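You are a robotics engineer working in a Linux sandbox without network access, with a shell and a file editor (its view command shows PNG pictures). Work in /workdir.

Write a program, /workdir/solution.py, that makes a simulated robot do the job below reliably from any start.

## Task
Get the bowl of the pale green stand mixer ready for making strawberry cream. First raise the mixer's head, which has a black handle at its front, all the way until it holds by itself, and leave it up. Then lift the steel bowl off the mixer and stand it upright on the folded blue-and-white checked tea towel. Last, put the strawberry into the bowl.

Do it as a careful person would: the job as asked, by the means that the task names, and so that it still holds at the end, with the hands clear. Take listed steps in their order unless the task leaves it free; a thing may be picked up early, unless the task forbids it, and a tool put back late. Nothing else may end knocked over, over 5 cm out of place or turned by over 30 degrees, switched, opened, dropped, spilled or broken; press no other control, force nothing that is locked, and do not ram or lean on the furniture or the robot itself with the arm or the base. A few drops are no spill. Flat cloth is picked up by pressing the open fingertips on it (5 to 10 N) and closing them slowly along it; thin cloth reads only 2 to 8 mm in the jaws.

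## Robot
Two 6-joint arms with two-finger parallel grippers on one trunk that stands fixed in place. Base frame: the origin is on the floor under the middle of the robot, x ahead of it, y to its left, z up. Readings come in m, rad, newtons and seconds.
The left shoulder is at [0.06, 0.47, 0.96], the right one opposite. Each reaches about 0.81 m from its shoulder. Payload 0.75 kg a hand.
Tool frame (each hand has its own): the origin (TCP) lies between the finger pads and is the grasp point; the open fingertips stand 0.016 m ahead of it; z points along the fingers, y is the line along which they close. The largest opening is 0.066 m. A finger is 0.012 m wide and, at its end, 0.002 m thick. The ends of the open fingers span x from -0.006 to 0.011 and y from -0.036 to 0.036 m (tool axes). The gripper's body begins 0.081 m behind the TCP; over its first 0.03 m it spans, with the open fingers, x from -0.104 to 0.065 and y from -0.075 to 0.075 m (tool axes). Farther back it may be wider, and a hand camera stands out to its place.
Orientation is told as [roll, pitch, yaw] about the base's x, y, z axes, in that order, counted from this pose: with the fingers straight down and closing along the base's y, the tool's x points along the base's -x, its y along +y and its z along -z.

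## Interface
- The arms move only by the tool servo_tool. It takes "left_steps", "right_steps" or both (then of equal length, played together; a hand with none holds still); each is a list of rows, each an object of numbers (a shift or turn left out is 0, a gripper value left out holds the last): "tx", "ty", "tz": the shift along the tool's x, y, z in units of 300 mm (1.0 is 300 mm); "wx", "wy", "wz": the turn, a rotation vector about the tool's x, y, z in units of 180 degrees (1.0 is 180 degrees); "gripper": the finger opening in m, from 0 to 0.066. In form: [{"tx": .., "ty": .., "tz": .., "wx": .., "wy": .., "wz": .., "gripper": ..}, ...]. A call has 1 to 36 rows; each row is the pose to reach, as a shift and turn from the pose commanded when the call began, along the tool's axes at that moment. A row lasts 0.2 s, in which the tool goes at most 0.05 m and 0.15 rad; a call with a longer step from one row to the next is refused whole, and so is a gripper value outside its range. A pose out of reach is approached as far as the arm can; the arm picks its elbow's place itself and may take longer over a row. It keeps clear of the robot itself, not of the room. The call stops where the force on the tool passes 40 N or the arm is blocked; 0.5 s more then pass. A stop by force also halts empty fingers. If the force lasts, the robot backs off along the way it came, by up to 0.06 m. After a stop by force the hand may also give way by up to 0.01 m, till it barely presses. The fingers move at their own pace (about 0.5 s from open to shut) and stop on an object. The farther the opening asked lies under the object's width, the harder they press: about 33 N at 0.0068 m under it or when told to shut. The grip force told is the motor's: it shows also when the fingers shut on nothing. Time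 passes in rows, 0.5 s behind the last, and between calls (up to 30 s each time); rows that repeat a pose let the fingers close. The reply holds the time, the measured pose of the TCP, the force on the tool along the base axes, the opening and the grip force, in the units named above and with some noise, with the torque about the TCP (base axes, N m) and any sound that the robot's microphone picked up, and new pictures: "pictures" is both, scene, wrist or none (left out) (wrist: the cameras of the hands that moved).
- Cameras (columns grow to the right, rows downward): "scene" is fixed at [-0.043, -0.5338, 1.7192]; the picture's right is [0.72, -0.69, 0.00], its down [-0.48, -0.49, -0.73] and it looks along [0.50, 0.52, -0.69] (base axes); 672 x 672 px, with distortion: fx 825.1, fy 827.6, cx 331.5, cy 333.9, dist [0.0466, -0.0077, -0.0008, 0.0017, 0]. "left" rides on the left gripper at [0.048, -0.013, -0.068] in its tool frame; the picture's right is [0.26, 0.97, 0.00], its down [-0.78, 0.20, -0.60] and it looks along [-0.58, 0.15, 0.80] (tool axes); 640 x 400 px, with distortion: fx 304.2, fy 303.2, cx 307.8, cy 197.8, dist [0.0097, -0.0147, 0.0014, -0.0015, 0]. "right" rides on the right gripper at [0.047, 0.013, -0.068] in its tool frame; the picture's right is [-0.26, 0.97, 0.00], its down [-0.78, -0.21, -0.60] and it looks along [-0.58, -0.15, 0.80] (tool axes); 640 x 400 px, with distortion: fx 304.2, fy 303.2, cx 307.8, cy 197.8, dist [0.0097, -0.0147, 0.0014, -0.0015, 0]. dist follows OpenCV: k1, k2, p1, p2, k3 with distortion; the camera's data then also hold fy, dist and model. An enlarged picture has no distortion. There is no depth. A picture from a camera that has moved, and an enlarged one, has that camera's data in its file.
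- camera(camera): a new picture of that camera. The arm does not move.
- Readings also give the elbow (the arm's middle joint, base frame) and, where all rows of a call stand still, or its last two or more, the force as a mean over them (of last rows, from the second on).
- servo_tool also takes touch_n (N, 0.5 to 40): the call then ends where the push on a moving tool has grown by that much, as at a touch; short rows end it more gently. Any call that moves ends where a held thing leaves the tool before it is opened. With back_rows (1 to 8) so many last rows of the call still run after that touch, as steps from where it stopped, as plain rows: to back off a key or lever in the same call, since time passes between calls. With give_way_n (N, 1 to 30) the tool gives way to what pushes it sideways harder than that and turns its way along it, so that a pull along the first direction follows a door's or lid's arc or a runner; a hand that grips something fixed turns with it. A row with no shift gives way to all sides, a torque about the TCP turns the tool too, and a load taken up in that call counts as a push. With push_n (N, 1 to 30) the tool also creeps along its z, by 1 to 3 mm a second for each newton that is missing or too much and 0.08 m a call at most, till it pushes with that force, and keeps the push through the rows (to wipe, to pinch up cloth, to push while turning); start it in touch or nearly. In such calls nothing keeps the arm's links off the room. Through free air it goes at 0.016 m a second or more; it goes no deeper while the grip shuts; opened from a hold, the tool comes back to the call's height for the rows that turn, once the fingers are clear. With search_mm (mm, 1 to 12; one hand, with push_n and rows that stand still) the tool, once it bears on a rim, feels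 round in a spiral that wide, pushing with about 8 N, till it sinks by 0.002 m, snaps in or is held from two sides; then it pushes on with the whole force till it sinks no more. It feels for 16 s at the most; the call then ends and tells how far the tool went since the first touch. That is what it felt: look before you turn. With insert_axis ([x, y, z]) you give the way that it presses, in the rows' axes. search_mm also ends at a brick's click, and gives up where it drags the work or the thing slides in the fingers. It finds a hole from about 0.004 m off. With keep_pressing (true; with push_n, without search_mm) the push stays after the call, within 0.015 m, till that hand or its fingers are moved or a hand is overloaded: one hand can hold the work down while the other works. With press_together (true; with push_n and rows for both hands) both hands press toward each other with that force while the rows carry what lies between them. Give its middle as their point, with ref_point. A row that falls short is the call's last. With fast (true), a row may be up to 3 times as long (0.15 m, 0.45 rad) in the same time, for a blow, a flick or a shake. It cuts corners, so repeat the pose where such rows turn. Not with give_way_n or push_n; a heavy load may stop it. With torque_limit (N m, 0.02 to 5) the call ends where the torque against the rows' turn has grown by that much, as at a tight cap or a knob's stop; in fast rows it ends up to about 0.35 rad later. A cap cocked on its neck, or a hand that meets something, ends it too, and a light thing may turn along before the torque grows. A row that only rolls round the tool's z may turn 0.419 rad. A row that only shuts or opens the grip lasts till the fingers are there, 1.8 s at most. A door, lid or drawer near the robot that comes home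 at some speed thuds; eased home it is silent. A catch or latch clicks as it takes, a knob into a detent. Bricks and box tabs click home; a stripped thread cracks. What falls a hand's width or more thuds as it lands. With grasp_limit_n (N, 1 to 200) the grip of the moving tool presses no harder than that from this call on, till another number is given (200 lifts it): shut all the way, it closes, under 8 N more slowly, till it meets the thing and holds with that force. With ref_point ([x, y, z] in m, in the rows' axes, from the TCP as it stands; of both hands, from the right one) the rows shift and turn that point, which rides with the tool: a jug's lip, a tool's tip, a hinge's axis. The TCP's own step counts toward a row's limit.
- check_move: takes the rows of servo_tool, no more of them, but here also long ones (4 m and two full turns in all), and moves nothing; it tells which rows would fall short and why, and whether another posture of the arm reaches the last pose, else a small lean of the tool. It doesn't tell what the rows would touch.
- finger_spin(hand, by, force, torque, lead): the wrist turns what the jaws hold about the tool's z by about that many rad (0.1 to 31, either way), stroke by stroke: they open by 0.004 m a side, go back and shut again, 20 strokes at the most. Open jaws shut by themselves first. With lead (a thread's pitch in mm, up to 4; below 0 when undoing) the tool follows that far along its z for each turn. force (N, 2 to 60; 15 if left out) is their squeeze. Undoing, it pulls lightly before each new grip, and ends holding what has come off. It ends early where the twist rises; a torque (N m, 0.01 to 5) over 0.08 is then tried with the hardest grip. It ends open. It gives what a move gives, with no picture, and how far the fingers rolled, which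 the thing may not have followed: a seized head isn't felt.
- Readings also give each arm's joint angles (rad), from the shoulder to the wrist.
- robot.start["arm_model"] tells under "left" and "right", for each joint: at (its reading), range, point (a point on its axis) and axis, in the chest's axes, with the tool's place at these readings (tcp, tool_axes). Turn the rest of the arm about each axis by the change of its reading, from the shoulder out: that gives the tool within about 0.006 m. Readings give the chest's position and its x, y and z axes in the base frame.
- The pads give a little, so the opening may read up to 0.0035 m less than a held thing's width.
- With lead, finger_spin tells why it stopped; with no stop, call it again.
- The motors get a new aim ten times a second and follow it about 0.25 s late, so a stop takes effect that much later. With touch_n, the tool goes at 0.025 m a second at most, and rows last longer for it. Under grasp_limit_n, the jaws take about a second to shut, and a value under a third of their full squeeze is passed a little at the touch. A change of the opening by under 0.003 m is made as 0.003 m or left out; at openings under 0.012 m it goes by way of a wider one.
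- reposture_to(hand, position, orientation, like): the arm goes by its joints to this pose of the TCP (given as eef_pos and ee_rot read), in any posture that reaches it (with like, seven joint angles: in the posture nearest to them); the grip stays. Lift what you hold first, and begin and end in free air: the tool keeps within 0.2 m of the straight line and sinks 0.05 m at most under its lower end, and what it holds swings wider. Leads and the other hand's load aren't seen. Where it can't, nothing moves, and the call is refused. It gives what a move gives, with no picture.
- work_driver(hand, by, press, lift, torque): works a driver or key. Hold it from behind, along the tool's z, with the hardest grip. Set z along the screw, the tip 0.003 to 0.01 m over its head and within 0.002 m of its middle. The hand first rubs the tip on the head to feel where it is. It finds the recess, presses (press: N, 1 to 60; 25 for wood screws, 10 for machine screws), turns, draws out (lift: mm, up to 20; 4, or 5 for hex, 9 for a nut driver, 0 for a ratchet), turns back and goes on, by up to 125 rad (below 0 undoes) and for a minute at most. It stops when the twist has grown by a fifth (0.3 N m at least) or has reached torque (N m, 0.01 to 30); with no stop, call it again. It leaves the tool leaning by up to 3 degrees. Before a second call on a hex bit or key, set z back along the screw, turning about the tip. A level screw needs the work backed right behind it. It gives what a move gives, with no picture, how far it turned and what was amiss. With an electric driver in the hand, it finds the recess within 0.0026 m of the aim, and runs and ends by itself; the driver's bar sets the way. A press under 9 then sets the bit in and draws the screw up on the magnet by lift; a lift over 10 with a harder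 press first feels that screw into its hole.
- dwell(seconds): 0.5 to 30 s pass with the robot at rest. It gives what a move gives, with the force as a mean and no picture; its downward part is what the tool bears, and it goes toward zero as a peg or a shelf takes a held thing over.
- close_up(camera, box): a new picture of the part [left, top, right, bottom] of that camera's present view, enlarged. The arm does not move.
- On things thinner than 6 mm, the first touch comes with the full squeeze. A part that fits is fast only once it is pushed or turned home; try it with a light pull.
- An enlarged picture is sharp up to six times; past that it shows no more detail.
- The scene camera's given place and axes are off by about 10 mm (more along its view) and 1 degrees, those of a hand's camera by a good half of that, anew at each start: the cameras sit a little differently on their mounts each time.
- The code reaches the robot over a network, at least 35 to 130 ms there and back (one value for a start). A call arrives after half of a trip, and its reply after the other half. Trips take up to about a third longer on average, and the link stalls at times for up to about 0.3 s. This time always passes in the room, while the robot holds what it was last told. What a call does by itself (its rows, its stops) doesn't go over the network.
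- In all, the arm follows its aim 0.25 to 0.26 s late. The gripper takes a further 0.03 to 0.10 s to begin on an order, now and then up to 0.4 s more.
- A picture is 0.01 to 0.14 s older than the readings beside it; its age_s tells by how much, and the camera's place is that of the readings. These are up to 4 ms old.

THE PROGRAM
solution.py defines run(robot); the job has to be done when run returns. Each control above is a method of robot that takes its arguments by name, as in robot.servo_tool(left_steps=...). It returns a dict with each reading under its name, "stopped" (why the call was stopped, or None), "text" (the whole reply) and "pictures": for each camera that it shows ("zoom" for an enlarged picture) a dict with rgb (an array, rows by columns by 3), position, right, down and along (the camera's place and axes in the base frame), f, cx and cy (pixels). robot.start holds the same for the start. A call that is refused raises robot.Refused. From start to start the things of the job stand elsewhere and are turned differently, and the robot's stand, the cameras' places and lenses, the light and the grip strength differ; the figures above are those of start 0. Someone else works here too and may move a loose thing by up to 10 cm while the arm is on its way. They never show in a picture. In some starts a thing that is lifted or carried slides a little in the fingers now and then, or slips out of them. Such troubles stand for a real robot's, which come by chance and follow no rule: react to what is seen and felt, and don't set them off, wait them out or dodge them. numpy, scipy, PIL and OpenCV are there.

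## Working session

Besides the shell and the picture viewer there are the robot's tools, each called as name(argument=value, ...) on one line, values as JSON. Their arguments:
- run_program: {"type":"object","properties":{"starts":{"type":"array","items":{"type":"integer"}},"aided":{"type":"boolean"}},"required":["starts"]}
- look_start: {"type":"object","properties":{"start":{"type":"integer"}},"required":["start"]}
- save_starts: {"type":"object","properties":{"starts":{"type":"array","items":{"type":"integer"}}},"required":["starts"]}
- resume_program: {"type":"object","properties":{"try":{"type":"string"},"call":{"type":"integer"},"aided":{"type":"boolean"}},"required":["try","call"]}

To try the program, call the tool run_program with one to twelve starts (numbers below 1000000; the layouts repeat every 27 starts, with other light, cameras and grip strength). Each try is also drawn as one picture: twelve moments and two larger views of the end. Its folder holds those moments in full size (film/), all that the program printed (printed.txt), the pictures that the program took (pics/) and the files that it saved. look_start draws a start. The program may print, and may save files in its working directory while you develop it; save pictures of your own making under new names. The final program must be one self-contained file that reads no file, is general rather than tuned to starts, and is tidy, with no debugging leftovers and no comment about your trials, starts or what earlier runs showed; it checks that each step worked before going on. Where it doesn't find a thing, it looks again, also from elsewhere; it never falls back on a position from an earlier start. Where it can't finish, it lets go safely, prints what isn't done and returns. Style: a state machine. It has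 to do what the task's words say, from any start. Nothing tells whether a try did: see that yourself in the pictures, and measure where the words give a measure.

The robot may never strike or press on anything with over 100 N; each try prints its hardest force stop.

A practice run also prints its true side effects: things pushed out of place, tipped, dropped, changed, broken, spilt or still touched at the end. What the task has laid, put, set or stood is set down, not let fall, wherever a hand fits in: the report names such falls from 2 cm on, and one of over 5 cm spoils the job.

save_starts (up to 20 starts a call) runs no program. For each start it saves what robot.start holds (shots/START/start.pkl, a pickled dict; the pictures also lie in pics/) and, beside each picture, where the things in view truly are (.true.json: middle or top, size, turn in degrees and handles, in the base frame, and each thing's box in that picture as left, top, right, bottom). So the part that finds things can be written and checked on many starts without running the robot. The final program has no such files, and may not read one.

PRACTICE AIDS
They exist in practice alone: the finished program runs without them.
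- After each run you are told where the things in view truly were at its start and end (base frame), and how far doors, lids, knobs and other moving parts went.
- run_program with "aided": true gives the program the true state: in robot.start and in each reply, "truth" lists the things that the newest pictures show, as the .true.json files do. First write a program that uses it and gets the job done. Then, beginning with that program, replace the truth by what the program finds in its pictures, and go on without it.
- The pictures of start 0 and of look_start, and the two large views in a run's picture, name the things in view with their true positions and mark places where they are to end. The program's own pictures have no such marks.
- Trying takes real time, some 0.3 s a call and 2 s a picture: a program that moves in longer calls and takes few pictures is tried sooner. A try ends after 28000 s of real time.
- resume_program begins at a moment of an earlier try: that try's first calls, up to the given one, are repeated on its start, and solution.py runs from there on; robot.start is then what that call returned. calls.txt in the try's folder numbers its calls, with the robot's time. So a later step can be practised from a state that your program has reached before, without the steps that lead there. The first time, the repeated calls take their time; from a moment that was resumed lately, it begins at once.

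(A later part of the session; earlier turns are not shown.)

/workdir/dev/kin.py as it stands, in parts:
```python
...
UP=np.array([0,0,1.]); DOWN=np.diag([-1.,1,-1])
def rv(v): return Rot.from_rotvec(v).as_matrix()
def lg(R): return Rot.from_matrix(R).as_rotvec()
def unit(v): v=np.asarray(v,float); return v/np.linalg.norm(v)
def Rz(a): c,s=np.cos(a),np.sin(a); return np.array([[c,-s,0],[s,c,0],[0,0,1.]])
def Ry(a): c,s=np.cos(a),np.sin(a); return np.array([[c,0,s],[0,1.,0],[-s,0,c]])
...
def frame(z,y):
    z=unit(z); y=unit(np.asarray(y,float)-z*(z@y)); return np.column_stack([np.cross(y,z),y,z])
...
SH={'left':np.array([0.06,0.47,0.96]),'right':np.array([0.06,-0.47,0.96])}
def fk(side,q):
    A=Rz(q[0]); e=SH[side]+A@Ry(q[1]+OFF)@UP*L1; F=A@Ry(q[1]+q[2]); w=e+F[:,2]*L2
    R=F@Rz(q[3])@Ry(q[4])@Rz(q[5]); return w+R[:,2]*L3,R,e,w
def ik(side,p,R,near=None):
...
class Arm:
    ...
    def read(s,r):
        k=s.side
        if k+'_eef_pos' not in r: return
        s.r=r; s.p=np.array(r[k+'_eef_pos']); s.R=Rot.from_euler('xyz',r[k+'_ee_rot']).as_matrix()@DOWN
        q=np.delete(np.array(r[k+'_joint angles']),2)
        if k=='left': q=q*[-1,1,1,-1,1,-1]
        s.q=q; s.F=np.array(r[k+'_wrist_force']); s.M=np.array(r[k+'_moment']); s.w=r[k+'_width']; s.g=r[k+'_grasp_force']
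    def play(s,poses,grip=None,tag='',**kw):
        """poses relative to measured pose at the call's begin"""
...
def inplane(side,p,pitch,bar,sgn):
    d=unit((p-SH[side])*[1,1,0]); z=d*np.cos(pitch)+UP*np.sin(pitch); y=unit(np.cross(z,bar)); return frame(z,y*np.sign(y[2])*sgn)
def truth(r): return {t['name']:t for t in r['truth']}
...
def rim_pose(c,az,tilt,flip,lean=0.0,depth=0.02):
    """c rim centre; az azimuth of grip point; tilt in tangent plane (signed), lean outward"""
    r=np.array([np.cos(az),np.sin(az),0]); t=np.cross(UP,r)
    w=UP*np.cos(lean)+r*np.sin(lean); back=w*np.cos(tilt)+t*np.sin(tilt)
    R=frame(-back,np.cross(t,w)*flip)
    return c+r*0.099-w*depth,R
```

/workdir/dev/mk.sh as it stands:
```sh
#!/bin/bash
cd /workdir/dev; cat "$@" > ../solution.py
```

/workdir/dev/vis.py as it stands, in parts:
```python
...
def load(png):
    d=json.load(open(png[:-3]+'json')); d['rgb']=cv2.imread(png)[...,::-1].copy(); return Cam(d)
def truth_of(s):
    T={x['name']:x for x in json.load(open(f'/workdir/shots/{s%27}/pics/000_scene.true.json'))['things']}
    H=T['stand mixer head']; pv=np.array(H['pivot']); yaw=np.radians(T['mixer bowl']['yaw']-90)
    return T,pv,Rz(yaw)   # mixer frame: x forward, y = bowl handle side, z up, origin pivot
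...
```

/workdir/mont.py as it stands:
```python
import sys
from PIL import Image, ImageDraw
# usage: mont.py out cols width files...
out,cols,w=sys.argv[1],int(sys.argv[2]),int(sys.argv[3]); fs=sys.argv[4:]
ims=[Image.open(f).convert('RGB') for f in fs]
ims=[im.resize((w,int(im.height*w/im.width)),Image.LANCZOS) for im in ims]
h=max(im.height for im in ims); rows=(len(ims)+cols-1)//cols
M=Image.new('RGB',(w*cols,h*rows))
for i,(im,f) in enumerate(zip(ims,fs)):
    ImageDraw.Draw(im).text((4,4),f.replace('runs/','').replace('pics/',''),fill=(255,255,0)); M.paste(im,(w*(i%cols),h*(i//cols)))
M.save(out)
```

View /tmp/a.png

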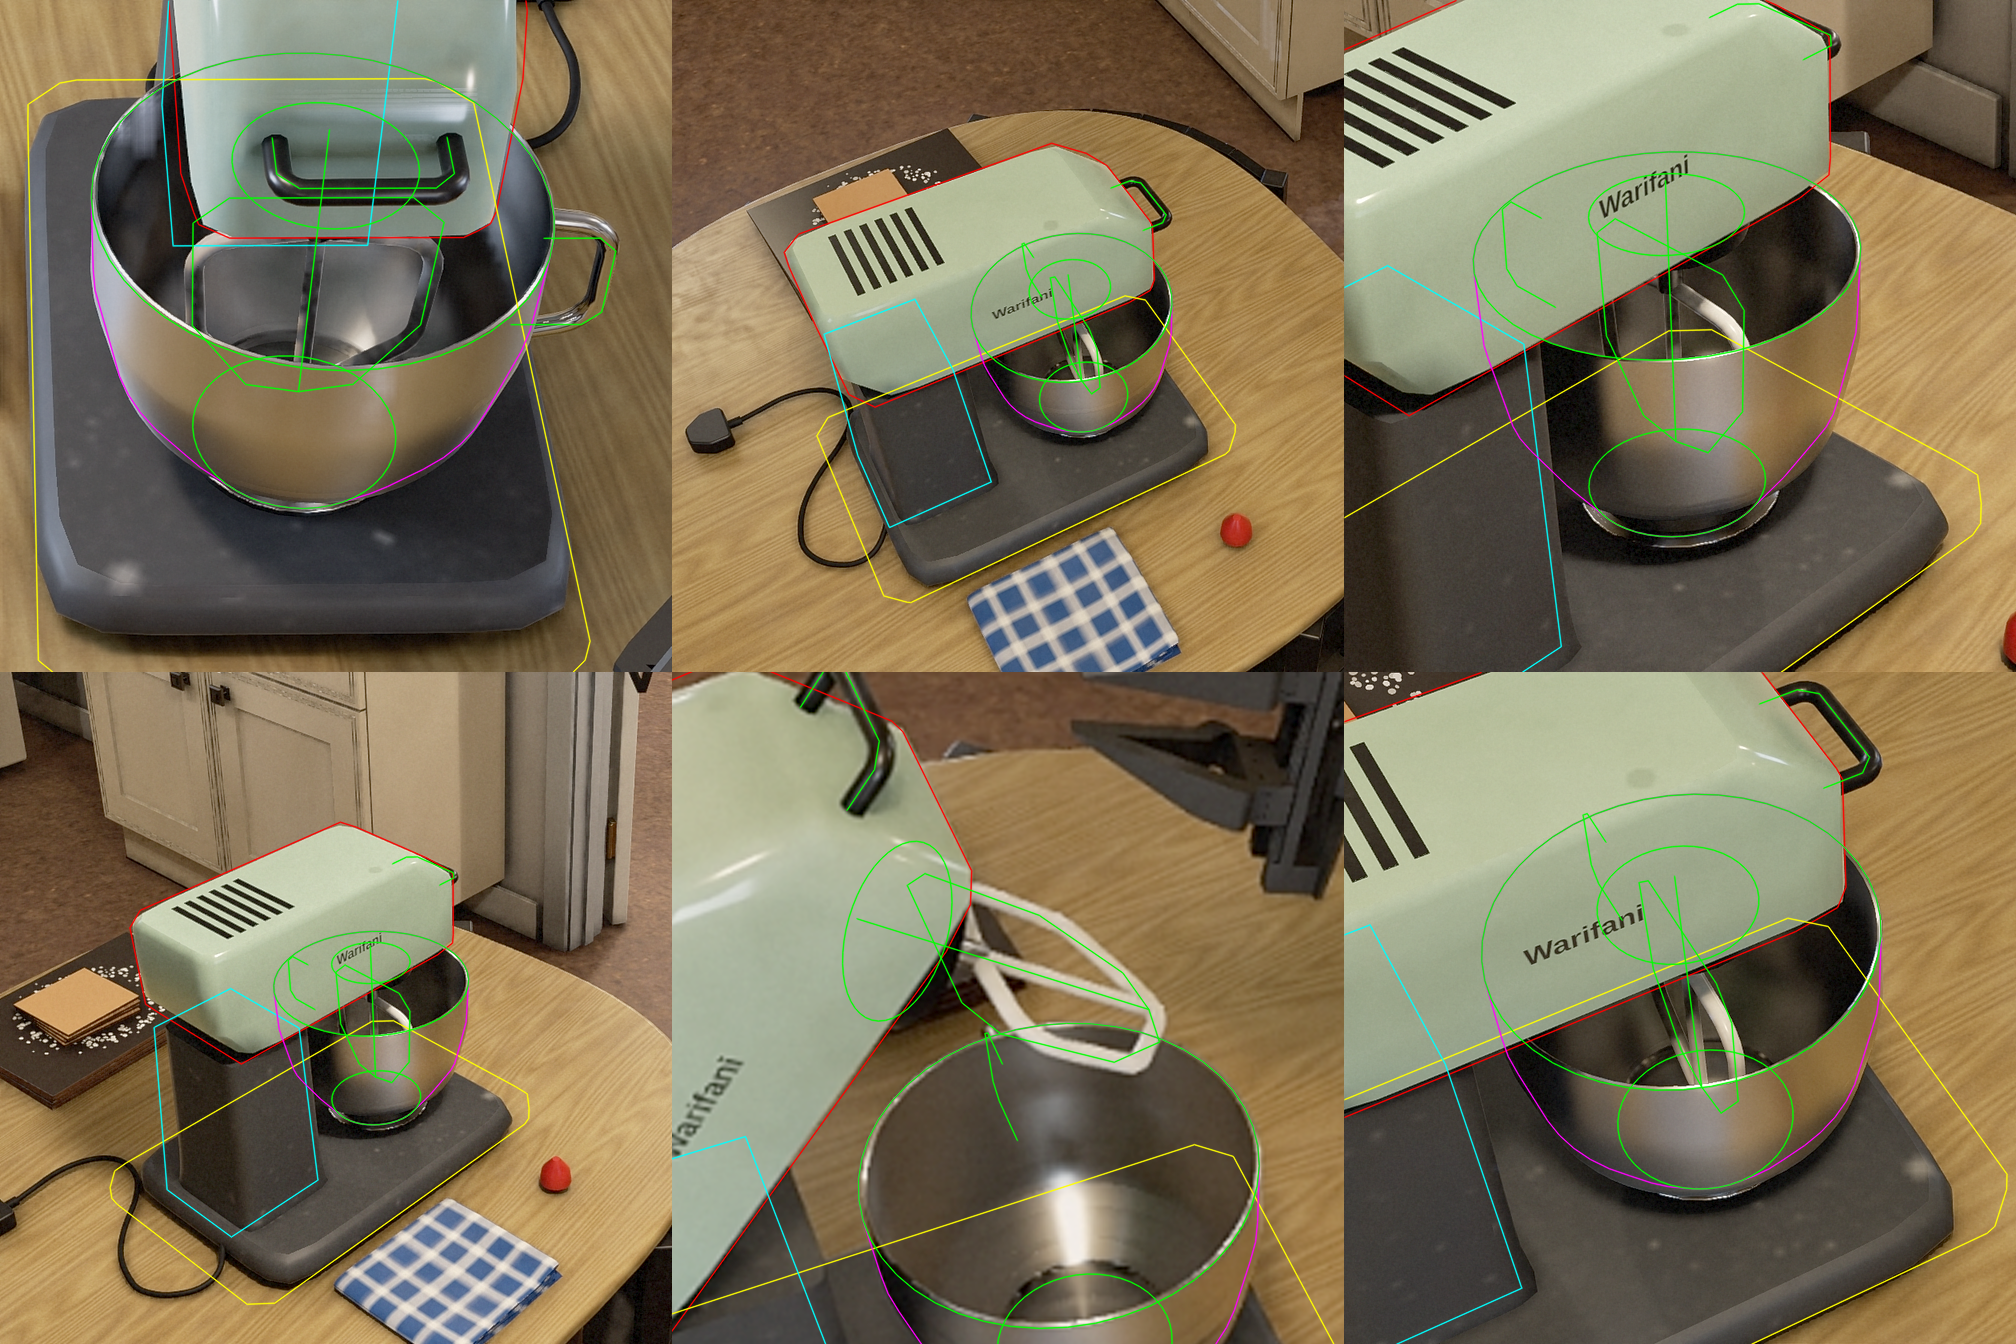

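```bash
cd /workdir/dev; cat > geo.py <<'E'
from scipy.spatial import ConvexHull
mir=lambda V:np.vstack([V,np.array(V)*[1,-1,1]])
def ring(r,z,n=24,c=(0,0)): a=np.arange(n)*2*np.pi/n; return np.c_[c[0]+r*np.cos(a),c[1]+r*np.sin(a),z+0*a]
HEAD=mir([(-.027,.05,.012),(-.033,.055,.1),(-.012,.063,0),(-.013,.063,.108),(.262,.063,0),(.235,.063,.108),(.262,.063,.082),(.274,.05,0),(.274,.05,.075)])
BEAT=mir([(.205+d,y,z) for d in(-.005,.005) for y,z in((.026,-.17),(.055,-.125),(.06,-.065),(.01,-.04))])
HUB=np.vstack([ring(.048,z,12,(.205,0)) for z in(0,-.024)])
BASE=mir([(u,.118,z) for u in(-.04,.312) for z in(-.233,-.197)])
COL=mir([(u,.055,z) for u in(-.035,.08) for z in(-.2,0)])
HND=mir([(u,.04,z) for u in(.27,.307) for z in(.05,.062)])
def planes(V): return np.unique(ConvexHull(V).equations.round(6),axis=0)
def mixer_solids(pv,M,ang):
    Q=Ry(-ang); return {k:planes(V@M.T+pv) for k,V in dict(head=HEAD@Q.T,beat=BEAT@Q.T,hub=HUB@Q.T,hnd=HND@Q.T,base=BASE,col=COL).items()}
def box(x,y,z,d=0.013): return np.array(np.meshgrid(*[np.linspace(a,b,max(2,int(np.ceil((b-a)/d))+1)) for a,b in(x,y,z)])).reshape(3,-1).T
BODY=np.vstack([box((-.019,.019),(-.075,.075),(-.095,-.07)),box((.041,.064),(-.024,.024),(-.09,-.068)),box((-.112,-.036),(-.021,.021),(-.133,-.095),.02),box((-.036,.02),(-.025,.025),(-.22,-.095),.028)])
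def fingers(w):
    F=[(x,y,z) for z,xs,ys in((.016,(-.003,.009),(0,.002)),(0,(-.009,.013),(.0015,.009)),(-.015,(-.015,.016),(.003,.016)),(-.03,(-.022,.02),(.0045,.023)),(-.045,(-.027,.028),(.006,.026)),(-.06,(-.02,.02),(.007,.026))) for x in xs for y in ys]
    return mir(np.array(F)+[0,w/2,0])
def clear(P,S): return {k:(P@E[:,:3].T+E[:,3]).max(1).min() for k,E in S.items()}
PROF=np.array([(.1,0),(.0985,-.045),(.09,-.085),(.072,-.117),(.047,-.14),(0,-.14)])
def bowl_clear(P,c):
    Q=np.c_[np.hypot(*(P-c)[:,:2].T),P[:,2]-c[2]]; a,d=PROF[:-1],np.diff(PROF,axis=0)
    t=np.clip(((Q[:,None]-a)*d).sum(2)/(d*d).sum(1),0,1); return np.linalg.norm(Q[:,None]-a-t[...,None]*d,axis=2).min()
E
cat > p3.py <<'E'
from vis import *
exec(open('geo.py').read())
for s,side in ((11,'right'),(0,'right'),(3,'right'),(1,'left')):
  T,pv,M=truth_of(s); S=mixer_solids(pv,M,np.radians(49.5)); c=pv+M@[.205,0,-.041]; a0=np.arctan2(M[1,0],M[0,0])
  print('start',s)
  for tilt in (-55,-40,-25,0,25,40,55):
    out=[]
    for daz in (-120,-105,-90,-75,-60,60,75,90,105):
        best=None
        for flip in (1,-1):
            p,R=rim_pose(c,a0+np.radians(daz),np.radians(tilt),flip,np.radians(10),0.025); R=Rz(np.radians(tilt)*0.15)@R
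            if not ik(side,p,R) or not ik(side,p+UP*.05,R): continue
            cl=min(min(clear(np.vstack([BODY,fingers(.04)])@R.T+p+UP*h,S).values()) for h in(0,.03,.055))
            w=np.linalg.norm(p+UP*.05-R[:,2]*.2-SH[side])
            if best is None or cl>best[0]: best=(cl,w,flip,bowl_clear(BODY@R.T+p,c))
        if best: out.append('%d: cl%d w%d f%d b%d'%(daz,best[0]*1e3,best[1]*1e3,best[2],best[3]*1e3))
    print('  tilt',tilt,' | '.join(out))
E
python3 p3.py
```

```text
start 11
  tilt -55 60: cl-4 w522 f1 b2 | 75: cl-4 w544 f1 b2 | 90: cl0 w579 f1 b2
  tilt -40 60: cl-4 w561 f1 b18 | 75: cl-4 w588 f1 b18
  tilt -25 
  tilt 0 
  tilt 25 -75: cl-4 w590 f1 b17 | -60: cl-4 w575 f1 b17
  tilt 40 -105: cl-3 w593 f1 b4 | -90: cl-4 w565 f1 b4 | -75: cl-4 w548 f1 b4 | -60: cl-4 w545 f1 b4
  tilt 55 -120: cl0 w585 f1 b0 | -105: cl-2 w548 f1 b0 | -90: cl0 w524 f1 b0 | -75: cl-4 w516 f1 b0 | -60: cl-4 w524 f1 b0
start 0
  tilt -55 60: cl-4 w508 f1 b2 | 75: cl-4 w526 f1 b2 | 90: cl0 w558 f1 b2 | 105: cl-2 w599 f1 b2
  tilt -40 60: cl-4 w545 f1 b18 | 75: cl-4 w570 f1 b18 | 90: cl-4 w604 f1 b18
  tilt -25 60: cl-4 w592 f1 b32
  tilt 0 
  tilt 25 -75: cl-4 w585 f1 b17 | -60: cl-4 w568 f1 b17
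  tilt 40 -105: cl-3 w593 f1 b4 | -90: cl-4 w561 f1 b4 | -75: cl-4 w540 f1 b4 | -60: cl-4 w533 f1 b4
  tilt 55 -120: cl0 w586 f1 b0 | -105: cl-2 w547 f1 b0 | -90: cl0 w519 f1 b0 | -75: cl-4 w506 f1 b0 | -60: cl-4 w510 f1 b0
start 3
  tilt -55 60: cl-4 w461 f1 b2 | 75: cl-4 w480 f1 b2 | 90: cl0 w513 f1 b2 | 105: cl-2 w556 f1 b2
  tilt -40 60: cl-4 w500 f1 b18 | 75: cl-4 w525 f1 b18 | 90: cl-4 w560 f1 b18 | 105: cl-3 w600 f1 b18
  tilt -25 60: cl-4 w548 f1 b32 | 75: cl-4 w577 f1 b32
  tilt 0 -60: cl-4 w591 f1 b44
  tilt 25 -105: cl-3 w597 f1 b17 | -90: cl-4 w564 f1 b17 | -75: cl-4 w538 f1 b17 | -60: cl-4 w521 f1 b17
  tilt 40 -120: cl0 w584 f1 b4 | -105: cl-3 w545 f1 b4 | -90: cl-4 w514 f1 b4 | -75: cl-4 w494 f1 b4 | -60: cl-4 w487 f1 b4
  tilt 55 -120: cl0 w538 f1 b0 | -105: cl-2 w499 f1 b0 | -90: cl0 w471 f1 b0 | -75: cl-4 w458 f1 b0 | -60: cl-4 w463 f1 b0
start 1
  tilt -55 -120: cl-53 w604 f-1 b0 | -105: cl-46 w558 f-1 b0 | -90: cl-1 w518 f-1 b0 | -75: cl30 w489 f-1 b0 | -60: cl24 w476 f-1 b0
  tilt -40 -120: cl-51 w587 f1 b18 | -105: cl-25 w550 f-1 b4 | -90: cl14 w522 f-1 b4 | -75: cl21 w506 f1 b18 | -60: cl11 w505 f1 b18
  tilt -25 -120: cl-35 w572 f-1 b17 | -105: cl0 w548 f-1 b17 | -90: cl6 w535 f1 b32 | -75: cl0 w534 f1 b32 | -60: cl-3 w545 f1 b32
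  tilt 0 -120: cl-4 w557 f-1 b44 | -105: cl-3 w560 f1 b44 | -90: cl-2 w573 f1 b44 | -75: cl-4 w594 f1 b44
  tilt 25 -120: cl-4 w560 f1 b17 | -105: cl-3 w588 f1 b17
  tilt 40 -120: cl0 w569 f1 b4
  tilt 55 -120: cl0 w582 f1 b0
```

```bash
cd /workdir/dev; cat > e5.py <<'E'
def run(robot):
    import json
    T=truth(robot.start); H=T['stand mixer head']; h=np.array(H['handles'][0]); pv=np.array(H['pivot'])
    u=unit((h-pv)*[1,1,0]); ax=np.cross(u,UP)
    a=Arm(robot,'right'); a.verbose=False; log=[]; cmd=[a.p,a.R]; qc=a.q.copy()
    def go(q,n=None,hold=0,**kw):
        nonlocal qc
        TT=[fk('right',qc+(q-qc)*k/200)[:2] for k in range(201)]; P=[];last=TT[0]
        for i in range(1,201):
            if i==200 or np.linalg.norm(TT[i+1][0]-last[0])>0.03 or np.linalg.norm(lg(last[1].T@TT[i+1][1]))>0.11: P.append(TT[i]); last=TT[i]
        a.p,a.R=cmd; r=a.play(P+[P[-1]]*hold,**kw); cmd[:]=P[-1]; 
        log.append(dict(dq=(q-qc).tolist(),qc=q.tolist(),q=a.q.tolist(),p=a.p.tolist(),R=a.R.tolist(),F=a.F.tolist(),M=a.M.tolist(),stop=r['stopped'],hold=hold,pic=bool(kw))); qc=q.copy()
    rng=np.random.default_rng(1)
    R=inplane('right',h,0,ax,-1); z=R[:,2]
    poses=[(h-z*0.14+UP*0.08,rv(R[:,1]*0.45)@R),(h-z*0.10+UP*0.0,rv(R[:,1]*0.3)@R),(h-z*0.08,R),(h-z*0.12+UP*0.1,frame(-u*0.7-UP*0.7,ax)),(h-z*0.12+UP*0.1,frame(-u*0.2-UP,ax)),(np.array([.40,-.15,.95]),frame(-u*0.3-UP,ax))]
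    for p,R in poses:
        q=ik('right',p,R,qc)
        if q is None: print('no ik'); continue
        go(q,pictures='wrist'); go(q,hold=3)
        for k in range(4): go(q+rng.choice([-1,1],6)*rng.uniform(0.01,0.07,6))
        go(q,pictures='wrist')
    json.dump(log,open('log.json','w'))
E
./mk.sh kin.py e5.py
```

```text
(no output)
```

run_program(starts=[0,11,3], aided=true)

```text
start 0: the program ran to its end; ended at 57 s after 42 calls; force stops 0; side effects: mixer head was not taken as far as it goes; picture: runs/008_start0/film.png
truly, at the start (base frame, m): stand mixer head middle [0.672, -0.02, 1.036], turned to -0.0 degrees (shut 0.0, open 50.0); mixer bowl middle [0.628, -0.091, 0.866], turned -45.0 degrees; folded tea towel middle [0.544, 0.163, 0.758], turned -45.0 degrees; hulled strawberry middle [0.311, -0.115, 0.768], turned -101.0 degrees
truly, at the end (base frame, m): stand mixer head middle [0.672, -0.02, 1.036], turned to -0.0 degrees (shut 0.0, open 50.0); mixer bowl middle [0.628, -0.091, 0.866], turned -45.0 degrees; folded tea towel middle [0.544, 0.163, 0.758], turned -45.0 degrees; hulled strawberry middle [0.311, -0.115, 0.768], turned -101.0 degrees; stand mixer beater middle [0.615, -0.078, 0.881], turned to 0.0 degrees (shut 0.0, open 180.0); stand mixer middle [0.665, -0.028, 0.862], turned -45.0 degrees; stand mixer speed dial middle [0.776, -0.02, 1.038], turned to 0.0 degrees (shut 0.0, open 120.0); dining table middle [0.741, -0.107, 0.375], turned -42.0 degrees
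truly, parts that move: stand mixer head turns from 0 (shut) to 50 (open) degrees: -0 at the start, -0 to -0 on the way, -0 at the end; stand mixer beater turns from 0 (shut) to 180 (open) degrees: 0 at the start, 0 to 0 on the way, 0 at the end; stand mixer speed dial turns from 0 (shut) to 120 (open) degrees: 0 at the start, 0 to 0 on the way, 0 at the end

start 11: the program ran to its end; ended at 59 s after 42 calls; force stops 0; side effects: mixer head was not taken as far as it goes; picture: runs/008_start11/film.png
truly, at the start (base frame, m): stand mixer head middle [0.708, -0.056, 1.036], turned to -0.0 degrees (shut 0.0, open 50.0); mixer bowl middle [0.663, -0.126, 0.866], turned -45.0 degrees; folded tea towel middle [0.58, 0.127, 0.758], turned -45.0 degrees; hulled strawberry middle [0.421, -0.133, 0.768], turned -112.0 degrees
truly, at the end (base frame, m): stand mixer head middle [0.708, -0.056, 1.036], turned to -0.0 degrees (shut 0.0, open 50.0); mixer bowl middle [0.663, -0.126, 0.866], turned -45.0 degrees; folded tea towel middle [0.58, 0.127, 0.758], turned -45.0 degrees; hulled strawberry middle [0.421, -0.133, 0.768], turned -112.0 degrees; stand mixer beater middle [0.651, -0.113, 0.881], turned to 0.0 degrees (shut 0.0, open 180.0); stand mixer middle [0.7, -0.064, 0.862], turned -45.0 degrees
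truly, parts that move: stand mixer head turns from 0 (shut) to 50 (open) degrees: -0 at the start, -0 to -0 on the way, -0 at the end; stand mixer beater turns from 0 (shut) to 180 (open) degrees: 0 at the start, 0 to 0 on the way, 0 at the end

start 3: the program ran to its end; ended at 58 s after 42 calls; force stops 0; side effects: mixer head was not taken as far as it goes; picture: runs/008_start3/film.png
truly, at the start (base frame, m): stand mixer head middle [0.637, -0.056, 1.036], turned to -0.0 degrees (shut 0.0, open 50.0); mixer bowl middle [0.593, -0.126, 0.866], turned -45.0 degrees; folded tea towel middle [0.509, 0.127, 0.758], turned -45.0 degrees; hulled strawberry middle [0.39, -0.134, 0.768], turned 94.0 degrees
truly, at the end (base frame, m): stand mixer head middle [0.637, -0.056, 1.036], turned to -0.0 degrees (shut 0.0, open 50.0); mixer bowl middle [0.593, -0.126, 0.866], turned -45.0 degrees; folded tea towel middle [0.509, 0.127, 0.758], turned -45.0 degrees; stand mixer beater middle [0.58, -0.113, 0.881], turned to 0.0 degrees (shut 0.0, open 180.0); stand mixer middle [0.629, -0.064, 0.862], turned -45.0 degrees; stand mixer speed dial middle [0.741, -0.055, 1.038], turned to 0.0 degrees (shut 0.0, open 120.0); dining table middle [0.706, -0.143, 0.375], turned -42.0 degrees
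truly, parts that move: stand mixer head turns from 0 (shut) to 50 (open) degrees: -0 at the start, -0 to -0 on the way, -0 at the end; stand mixer beater turns from 0 (shut) to 180 (open) degrees: 0 at the start, 0 to 0 on the way, 0 at the end; stand mixer speed dial turns from 0 (shut) to 120 (open) degrees: 0 at the start, 0 to 0 on the way, 0 at the end
```

```bash
cd /workdir/dev; cat > an5.py <<'E'
from kin import *
import json
for s in (0,11,3):
    L=json.load(open(f'../runs/008_start{s}/log.json')); g=lambda k:np.array([l[k] for l in L])
    dq,qc,q=g('dq'),g('qc'),g('q'); e=qc-q
    print('start',s,'fk err mm',np.abs(np.array([fk('right',x)[0] for x in q])-g('p')).max(0).round(4))
    for j in range(6):
        pos,neg=dq[:,j]>0.04,dq[:,j]<-0.04
        print('  j',j,'pos',(e[pos,j]*1e3).mean().round(1),(e[pos,j]*1e3).std().round(1),'neg',(e[neg,j]*1e3).mean().round(1),(e[neg,j]*1e3).std().round(1))
    tau=[]
    for l in L:
        x=np.array(l['q']); p,R=fk('right',x)[:2]; J=np.array([np.r_[(fk('right',x+d*1e-5)[0]-p),lg(fk('right',x+d*1e-5)[1]@R.T)]/1e-5 for d in np.eye(6)]); tau.append(J@np.r_[l['F'],l['M']])
    tau=np.array(tau)
    print('  K',[(np.polyfit(e[:,j],-tau[:,j],1).round(2).tolist(),np.corrcoef(e[:,j],tau[:,j])[0,1].round(2)) for j in range(6)])
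    if s==0:
        for i in range(7,21): print('   ',(dq[i]*1e3).round(0),(e[i]*1e3).round(0),(-tau[i]).round(2))
E
python3 an5.py; cd ..; python3 mont.py /tmp/a.png 3 560 $(ls runs/008_start0/pics/*right.png | sed -n '3p;5p;7p;9p;11p;13p')
```

```text
start 0 fk err mm [0.0008 0.0006 0.0007]
  j 0 pos 1.6 3.2 neg -4.5 3.3
  j 1 pos 4.0 4.4 neg -28.4 6.2
  j 2 pos 6.1 3.0 neg -11.4 5.1
  j 3 pos 9.8 6.6 neg 1.1 6.2
  j 4 pos 1.0 6.4 neg -9.4 4.8
  j 5 pos 4.0 8.1 neg 0.5 8.0
  K [([65.6, 0.03], np.float64(-0.4)), ([103.81, 0.42], np.float64(-0.66)), ([313.47, -0.07], np.float64(-0.81)), ([-1.21, 0.08], np.float64(0.02)), ([-14.4, -0.4], np.float64(0.05)), ([1.22, 0.0], np.float64(-0.15))]
    [-119.  241.   41. -449.   16.  451.] [-1.  6.  7. -9.  8. 16.] [-1.24  2.83  3.03  0.81 -0.61 -0.02]
    [0. 0. 0. 0. 0. 0.] [-1.  6.  3.  0.  8. 11.] [-0.84  2.8   2.89  0.66 -0.68 -0.05]
    [-14. -48.  61.  46.  26. -60.] [  1. -32.   8.   9.   1.  -2.] [-1.34 -3.47  0.85  0.68  1.82  0.03]
    [ 33. 108. -10.  12.  -4. 119.] [ 1.  4. -5. -9. -3. 23.] [ 1.29  2.09 -0.95 -0.48 -1.06  0.1 ]
    [ -81. -122.  -89.  -84.  -32.   -9.] [ -0. -26. -10.  -7.  -2.   9.] [-0.76 -3.83 -3.61 -0.53  1.3  -0.07]
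    [ 39. 111. -20.  94.  29. -88.] [  7.  10. -18.   1.   5.   7.] [ 2.16  1.75 -2.01 -0.89 -0.77  0.08]
    [ 23. -48.  58. -68. -19.  39.] [  9. -27.   3.  -4.  -6.   7.] [-0.74 -3.74  0.66  0.31  1.26 -0.03]
    [ -198.    13.   -19.  2491. -1699. -2704.] [ -3. -13.  -5.   2. -17.   9.] [-0.07 -1.13 -2.45  0.07 -0.87  0.05]
    [0. 0. 0. 0. 0. 0.] [ -1. -11.  -3.  -0. -12.  10.] [-0.45 -1.   -1.99  0.21 -0.78  0.07]
    [-11.  50.  65. -60.  63.  50.] [  2.   7.  10.   1. -10.   6.] [-0.03  1.82  2.51 -0.09  1.09 -0.03]
    [-48. -64.  -6.  79. -31. -79.] [ -4. -25.   5.   1. -16.   9.] [-0.78 -3.67 -1.    0.28 -1.29  0.08]
    [ 50.  40. -24. -36.  15.  -4.] [ 5.  1. -4. -0. -2.  7.] [ 0.89  1.84 -2.01 -0.19  0.48  0.03]
    [-52.  22.  23.  47. -91.  11.] [ -2.   7.   9.   1. -16.   7.] [-0.9   2.64  3.05  0.36  0.92  0.06]
    [ 62. -48. -59. -31.  43.  22.] [  6. -29.  -6.  -5.  -1.  16.] [ 0.14 -4.88 -4.38 -0.13 -1.78 -0.07]
start 11 fk err mm [0.0007 0.0007 0.0011]
  j 0 pos 2.0 2.5 neg -3.6 2.6
  j 1 pos 2.5 2.9 neg -31.1 4.3
  j 2 pos 8.6 2.6 neg -7.5 4.7
  j 3 pos 9.1 4.3 neg 1.1 6.6
  j 4 pos 3.0 3.9 neg -9.5 4.1
  j 5 pos 6.0 5.6 neg -2.3 6.1
  K [([68.76, 0.05], np.float64(-0.32)), ([128.89, 0.87], np.float64(-0.75)), ([349.55, -0.47], np.float64(-0.84)), ([7.58, 0.02], np.float64(-0.11)), ([5.89, -0.17], np.float64(-0.02)), ([1.18, -0.0], np.float64(-0.15))]
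start 3 fk err mm [0.0005 0.0007 0.0008]
  j 0 pos -0.4 4.5 neg -5.0 3.8
  j 1 pos 1.1 4.0 neg -25.2 5.4
  j 2 pos 6.0 5.8 neg -10.8 3.1
  j 3 pos 6.5 7.2 neg 1.7 7.9
  j 4 pos 1.4 4.3 neg -6.7 5.6
  j 5 pos 4.1 6.6 neg 0.8 10.7
  K [([35.16, 0.08], np.float64(-0.25)), ([125.98, 0.74], np.float64(-0.69)), ([293.25, -0.18], np.float64(-0.79)), ([-18.66, 0.15], np.float64(0.33)), ([72.78, -0.26], np.float64(-0.27)), ([1.36, 0.0], np.float64(-0.22))]
```

View /tmp/a.png

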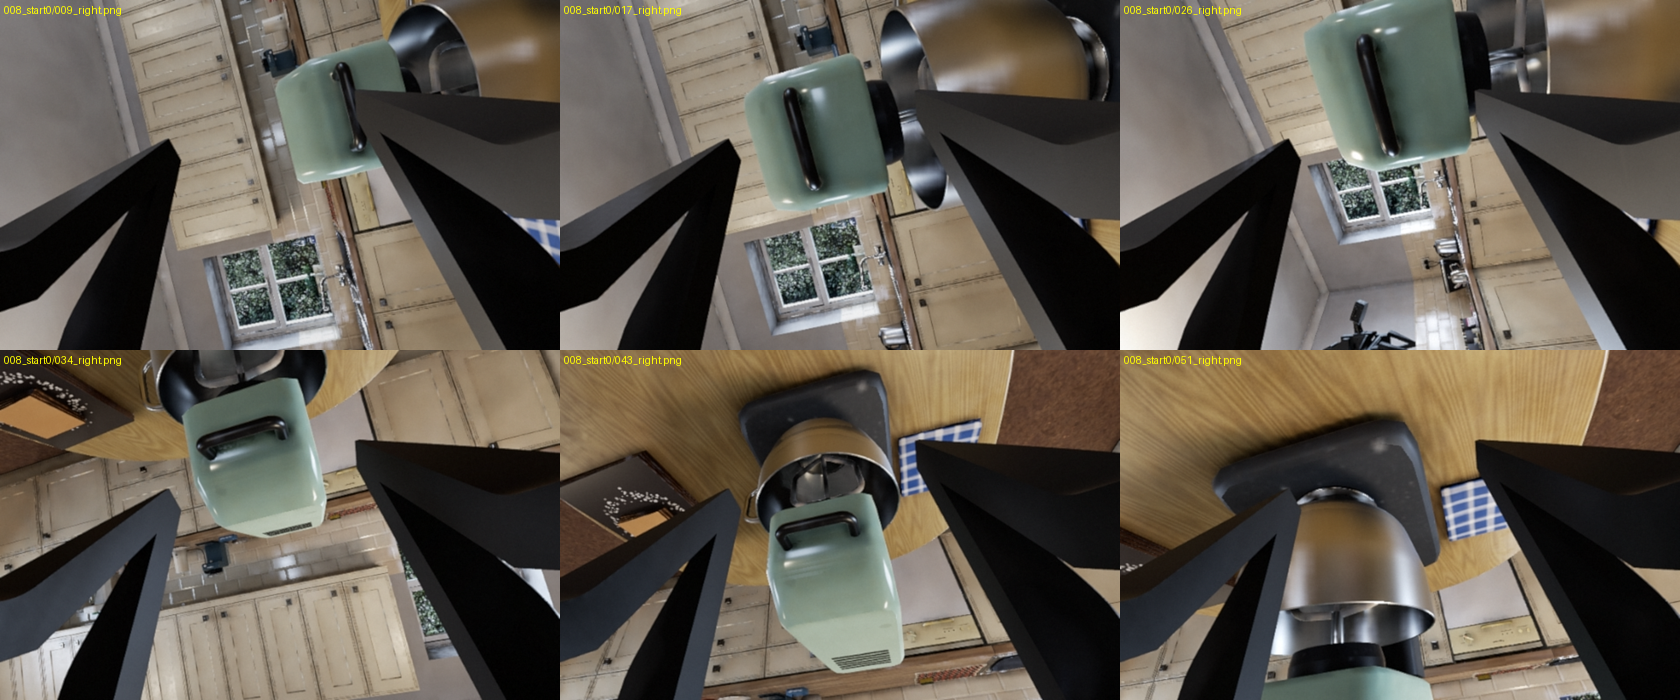

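```bash
cd /workdir/dev; cat > an5b.py <<'E'
from kin import *
import json,pickle
for s in (0,11,3):
    L=json.load(open(f'../runs/008_start{s}/log.json')); g=lambda k:np.array([l[k] for l in L])
    st=pickle.load(open(f'../shots/{s}/start.pkl','rb'))
    class Rb: start=st
    for mode in ('cmd','meas'):
        a=Arm(Rb,'right'); ap,aR=a.p,a.R; cp,cR=a.p,a.R; mR=a.R; E=[]
        for l in L:
            p,R=fk('right',np.array(l['qc']))[:2]; t=aR.T@(p-ap); W=aR.T@R; ap,aR=p,R
            if mode=='cmd': cp,cR=cp+cR@t,cR@W
            else: cp,cR=cp+mR@t,mR@W@mR.T@cR
            mR=np.array(l['R']); q=ik('right',cp,cR,np.array(l['q'])); E.append(q-ik('right',np.array(l['p']),mR,np.array(l['q'])))
        e=np.array(E); dq=g('dq'); out=[]
        for j in range(6):
            pos,neg=dq[:,j]>0.04,dq[:,j]<-0.04
            out.append('%d±%d/%d±%d'%((e[pos,j]*1e3).mean(),(e[pos,j]*1e3).std(),(e[neg,j]*1e3).mean(),(e[neg,j]*1e3).std()))
        print(s,mode,*out)
E
python3 an5b.py
```

```text
0 cmd 1±3/-4±2 4±4/-27±5 5±2/-12±5 9±5/1±6 1±6/-8±5 3±7/0±7
0 meas 15±9/6±11 -1±6/-35±7 12±9/-7±12 -22±25/-29±23 9±10/0±11 44±29/24±16
11 cmd 1±2/-3±2 3±3/-30±4 7±2/-8±5 9±3/1±5 2±3/-9±3 4±5/-4±5
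11 meas 12±9/4±9 -2±4/-39±6 13±11/-2±13 -18±25/-25±21 15±15/6±17 39±26/16±16
3 cmd 0±4/-5±3 1±3/-24±5 5±5/-11±3 6±6/2±6 1±4/-6±5 3±5/0±10
3 meas 12±10/4±12 0±8/-30±7 7±12/-13±15 -22±27/-25±25 16±14/9±16 38±27/19±13
```

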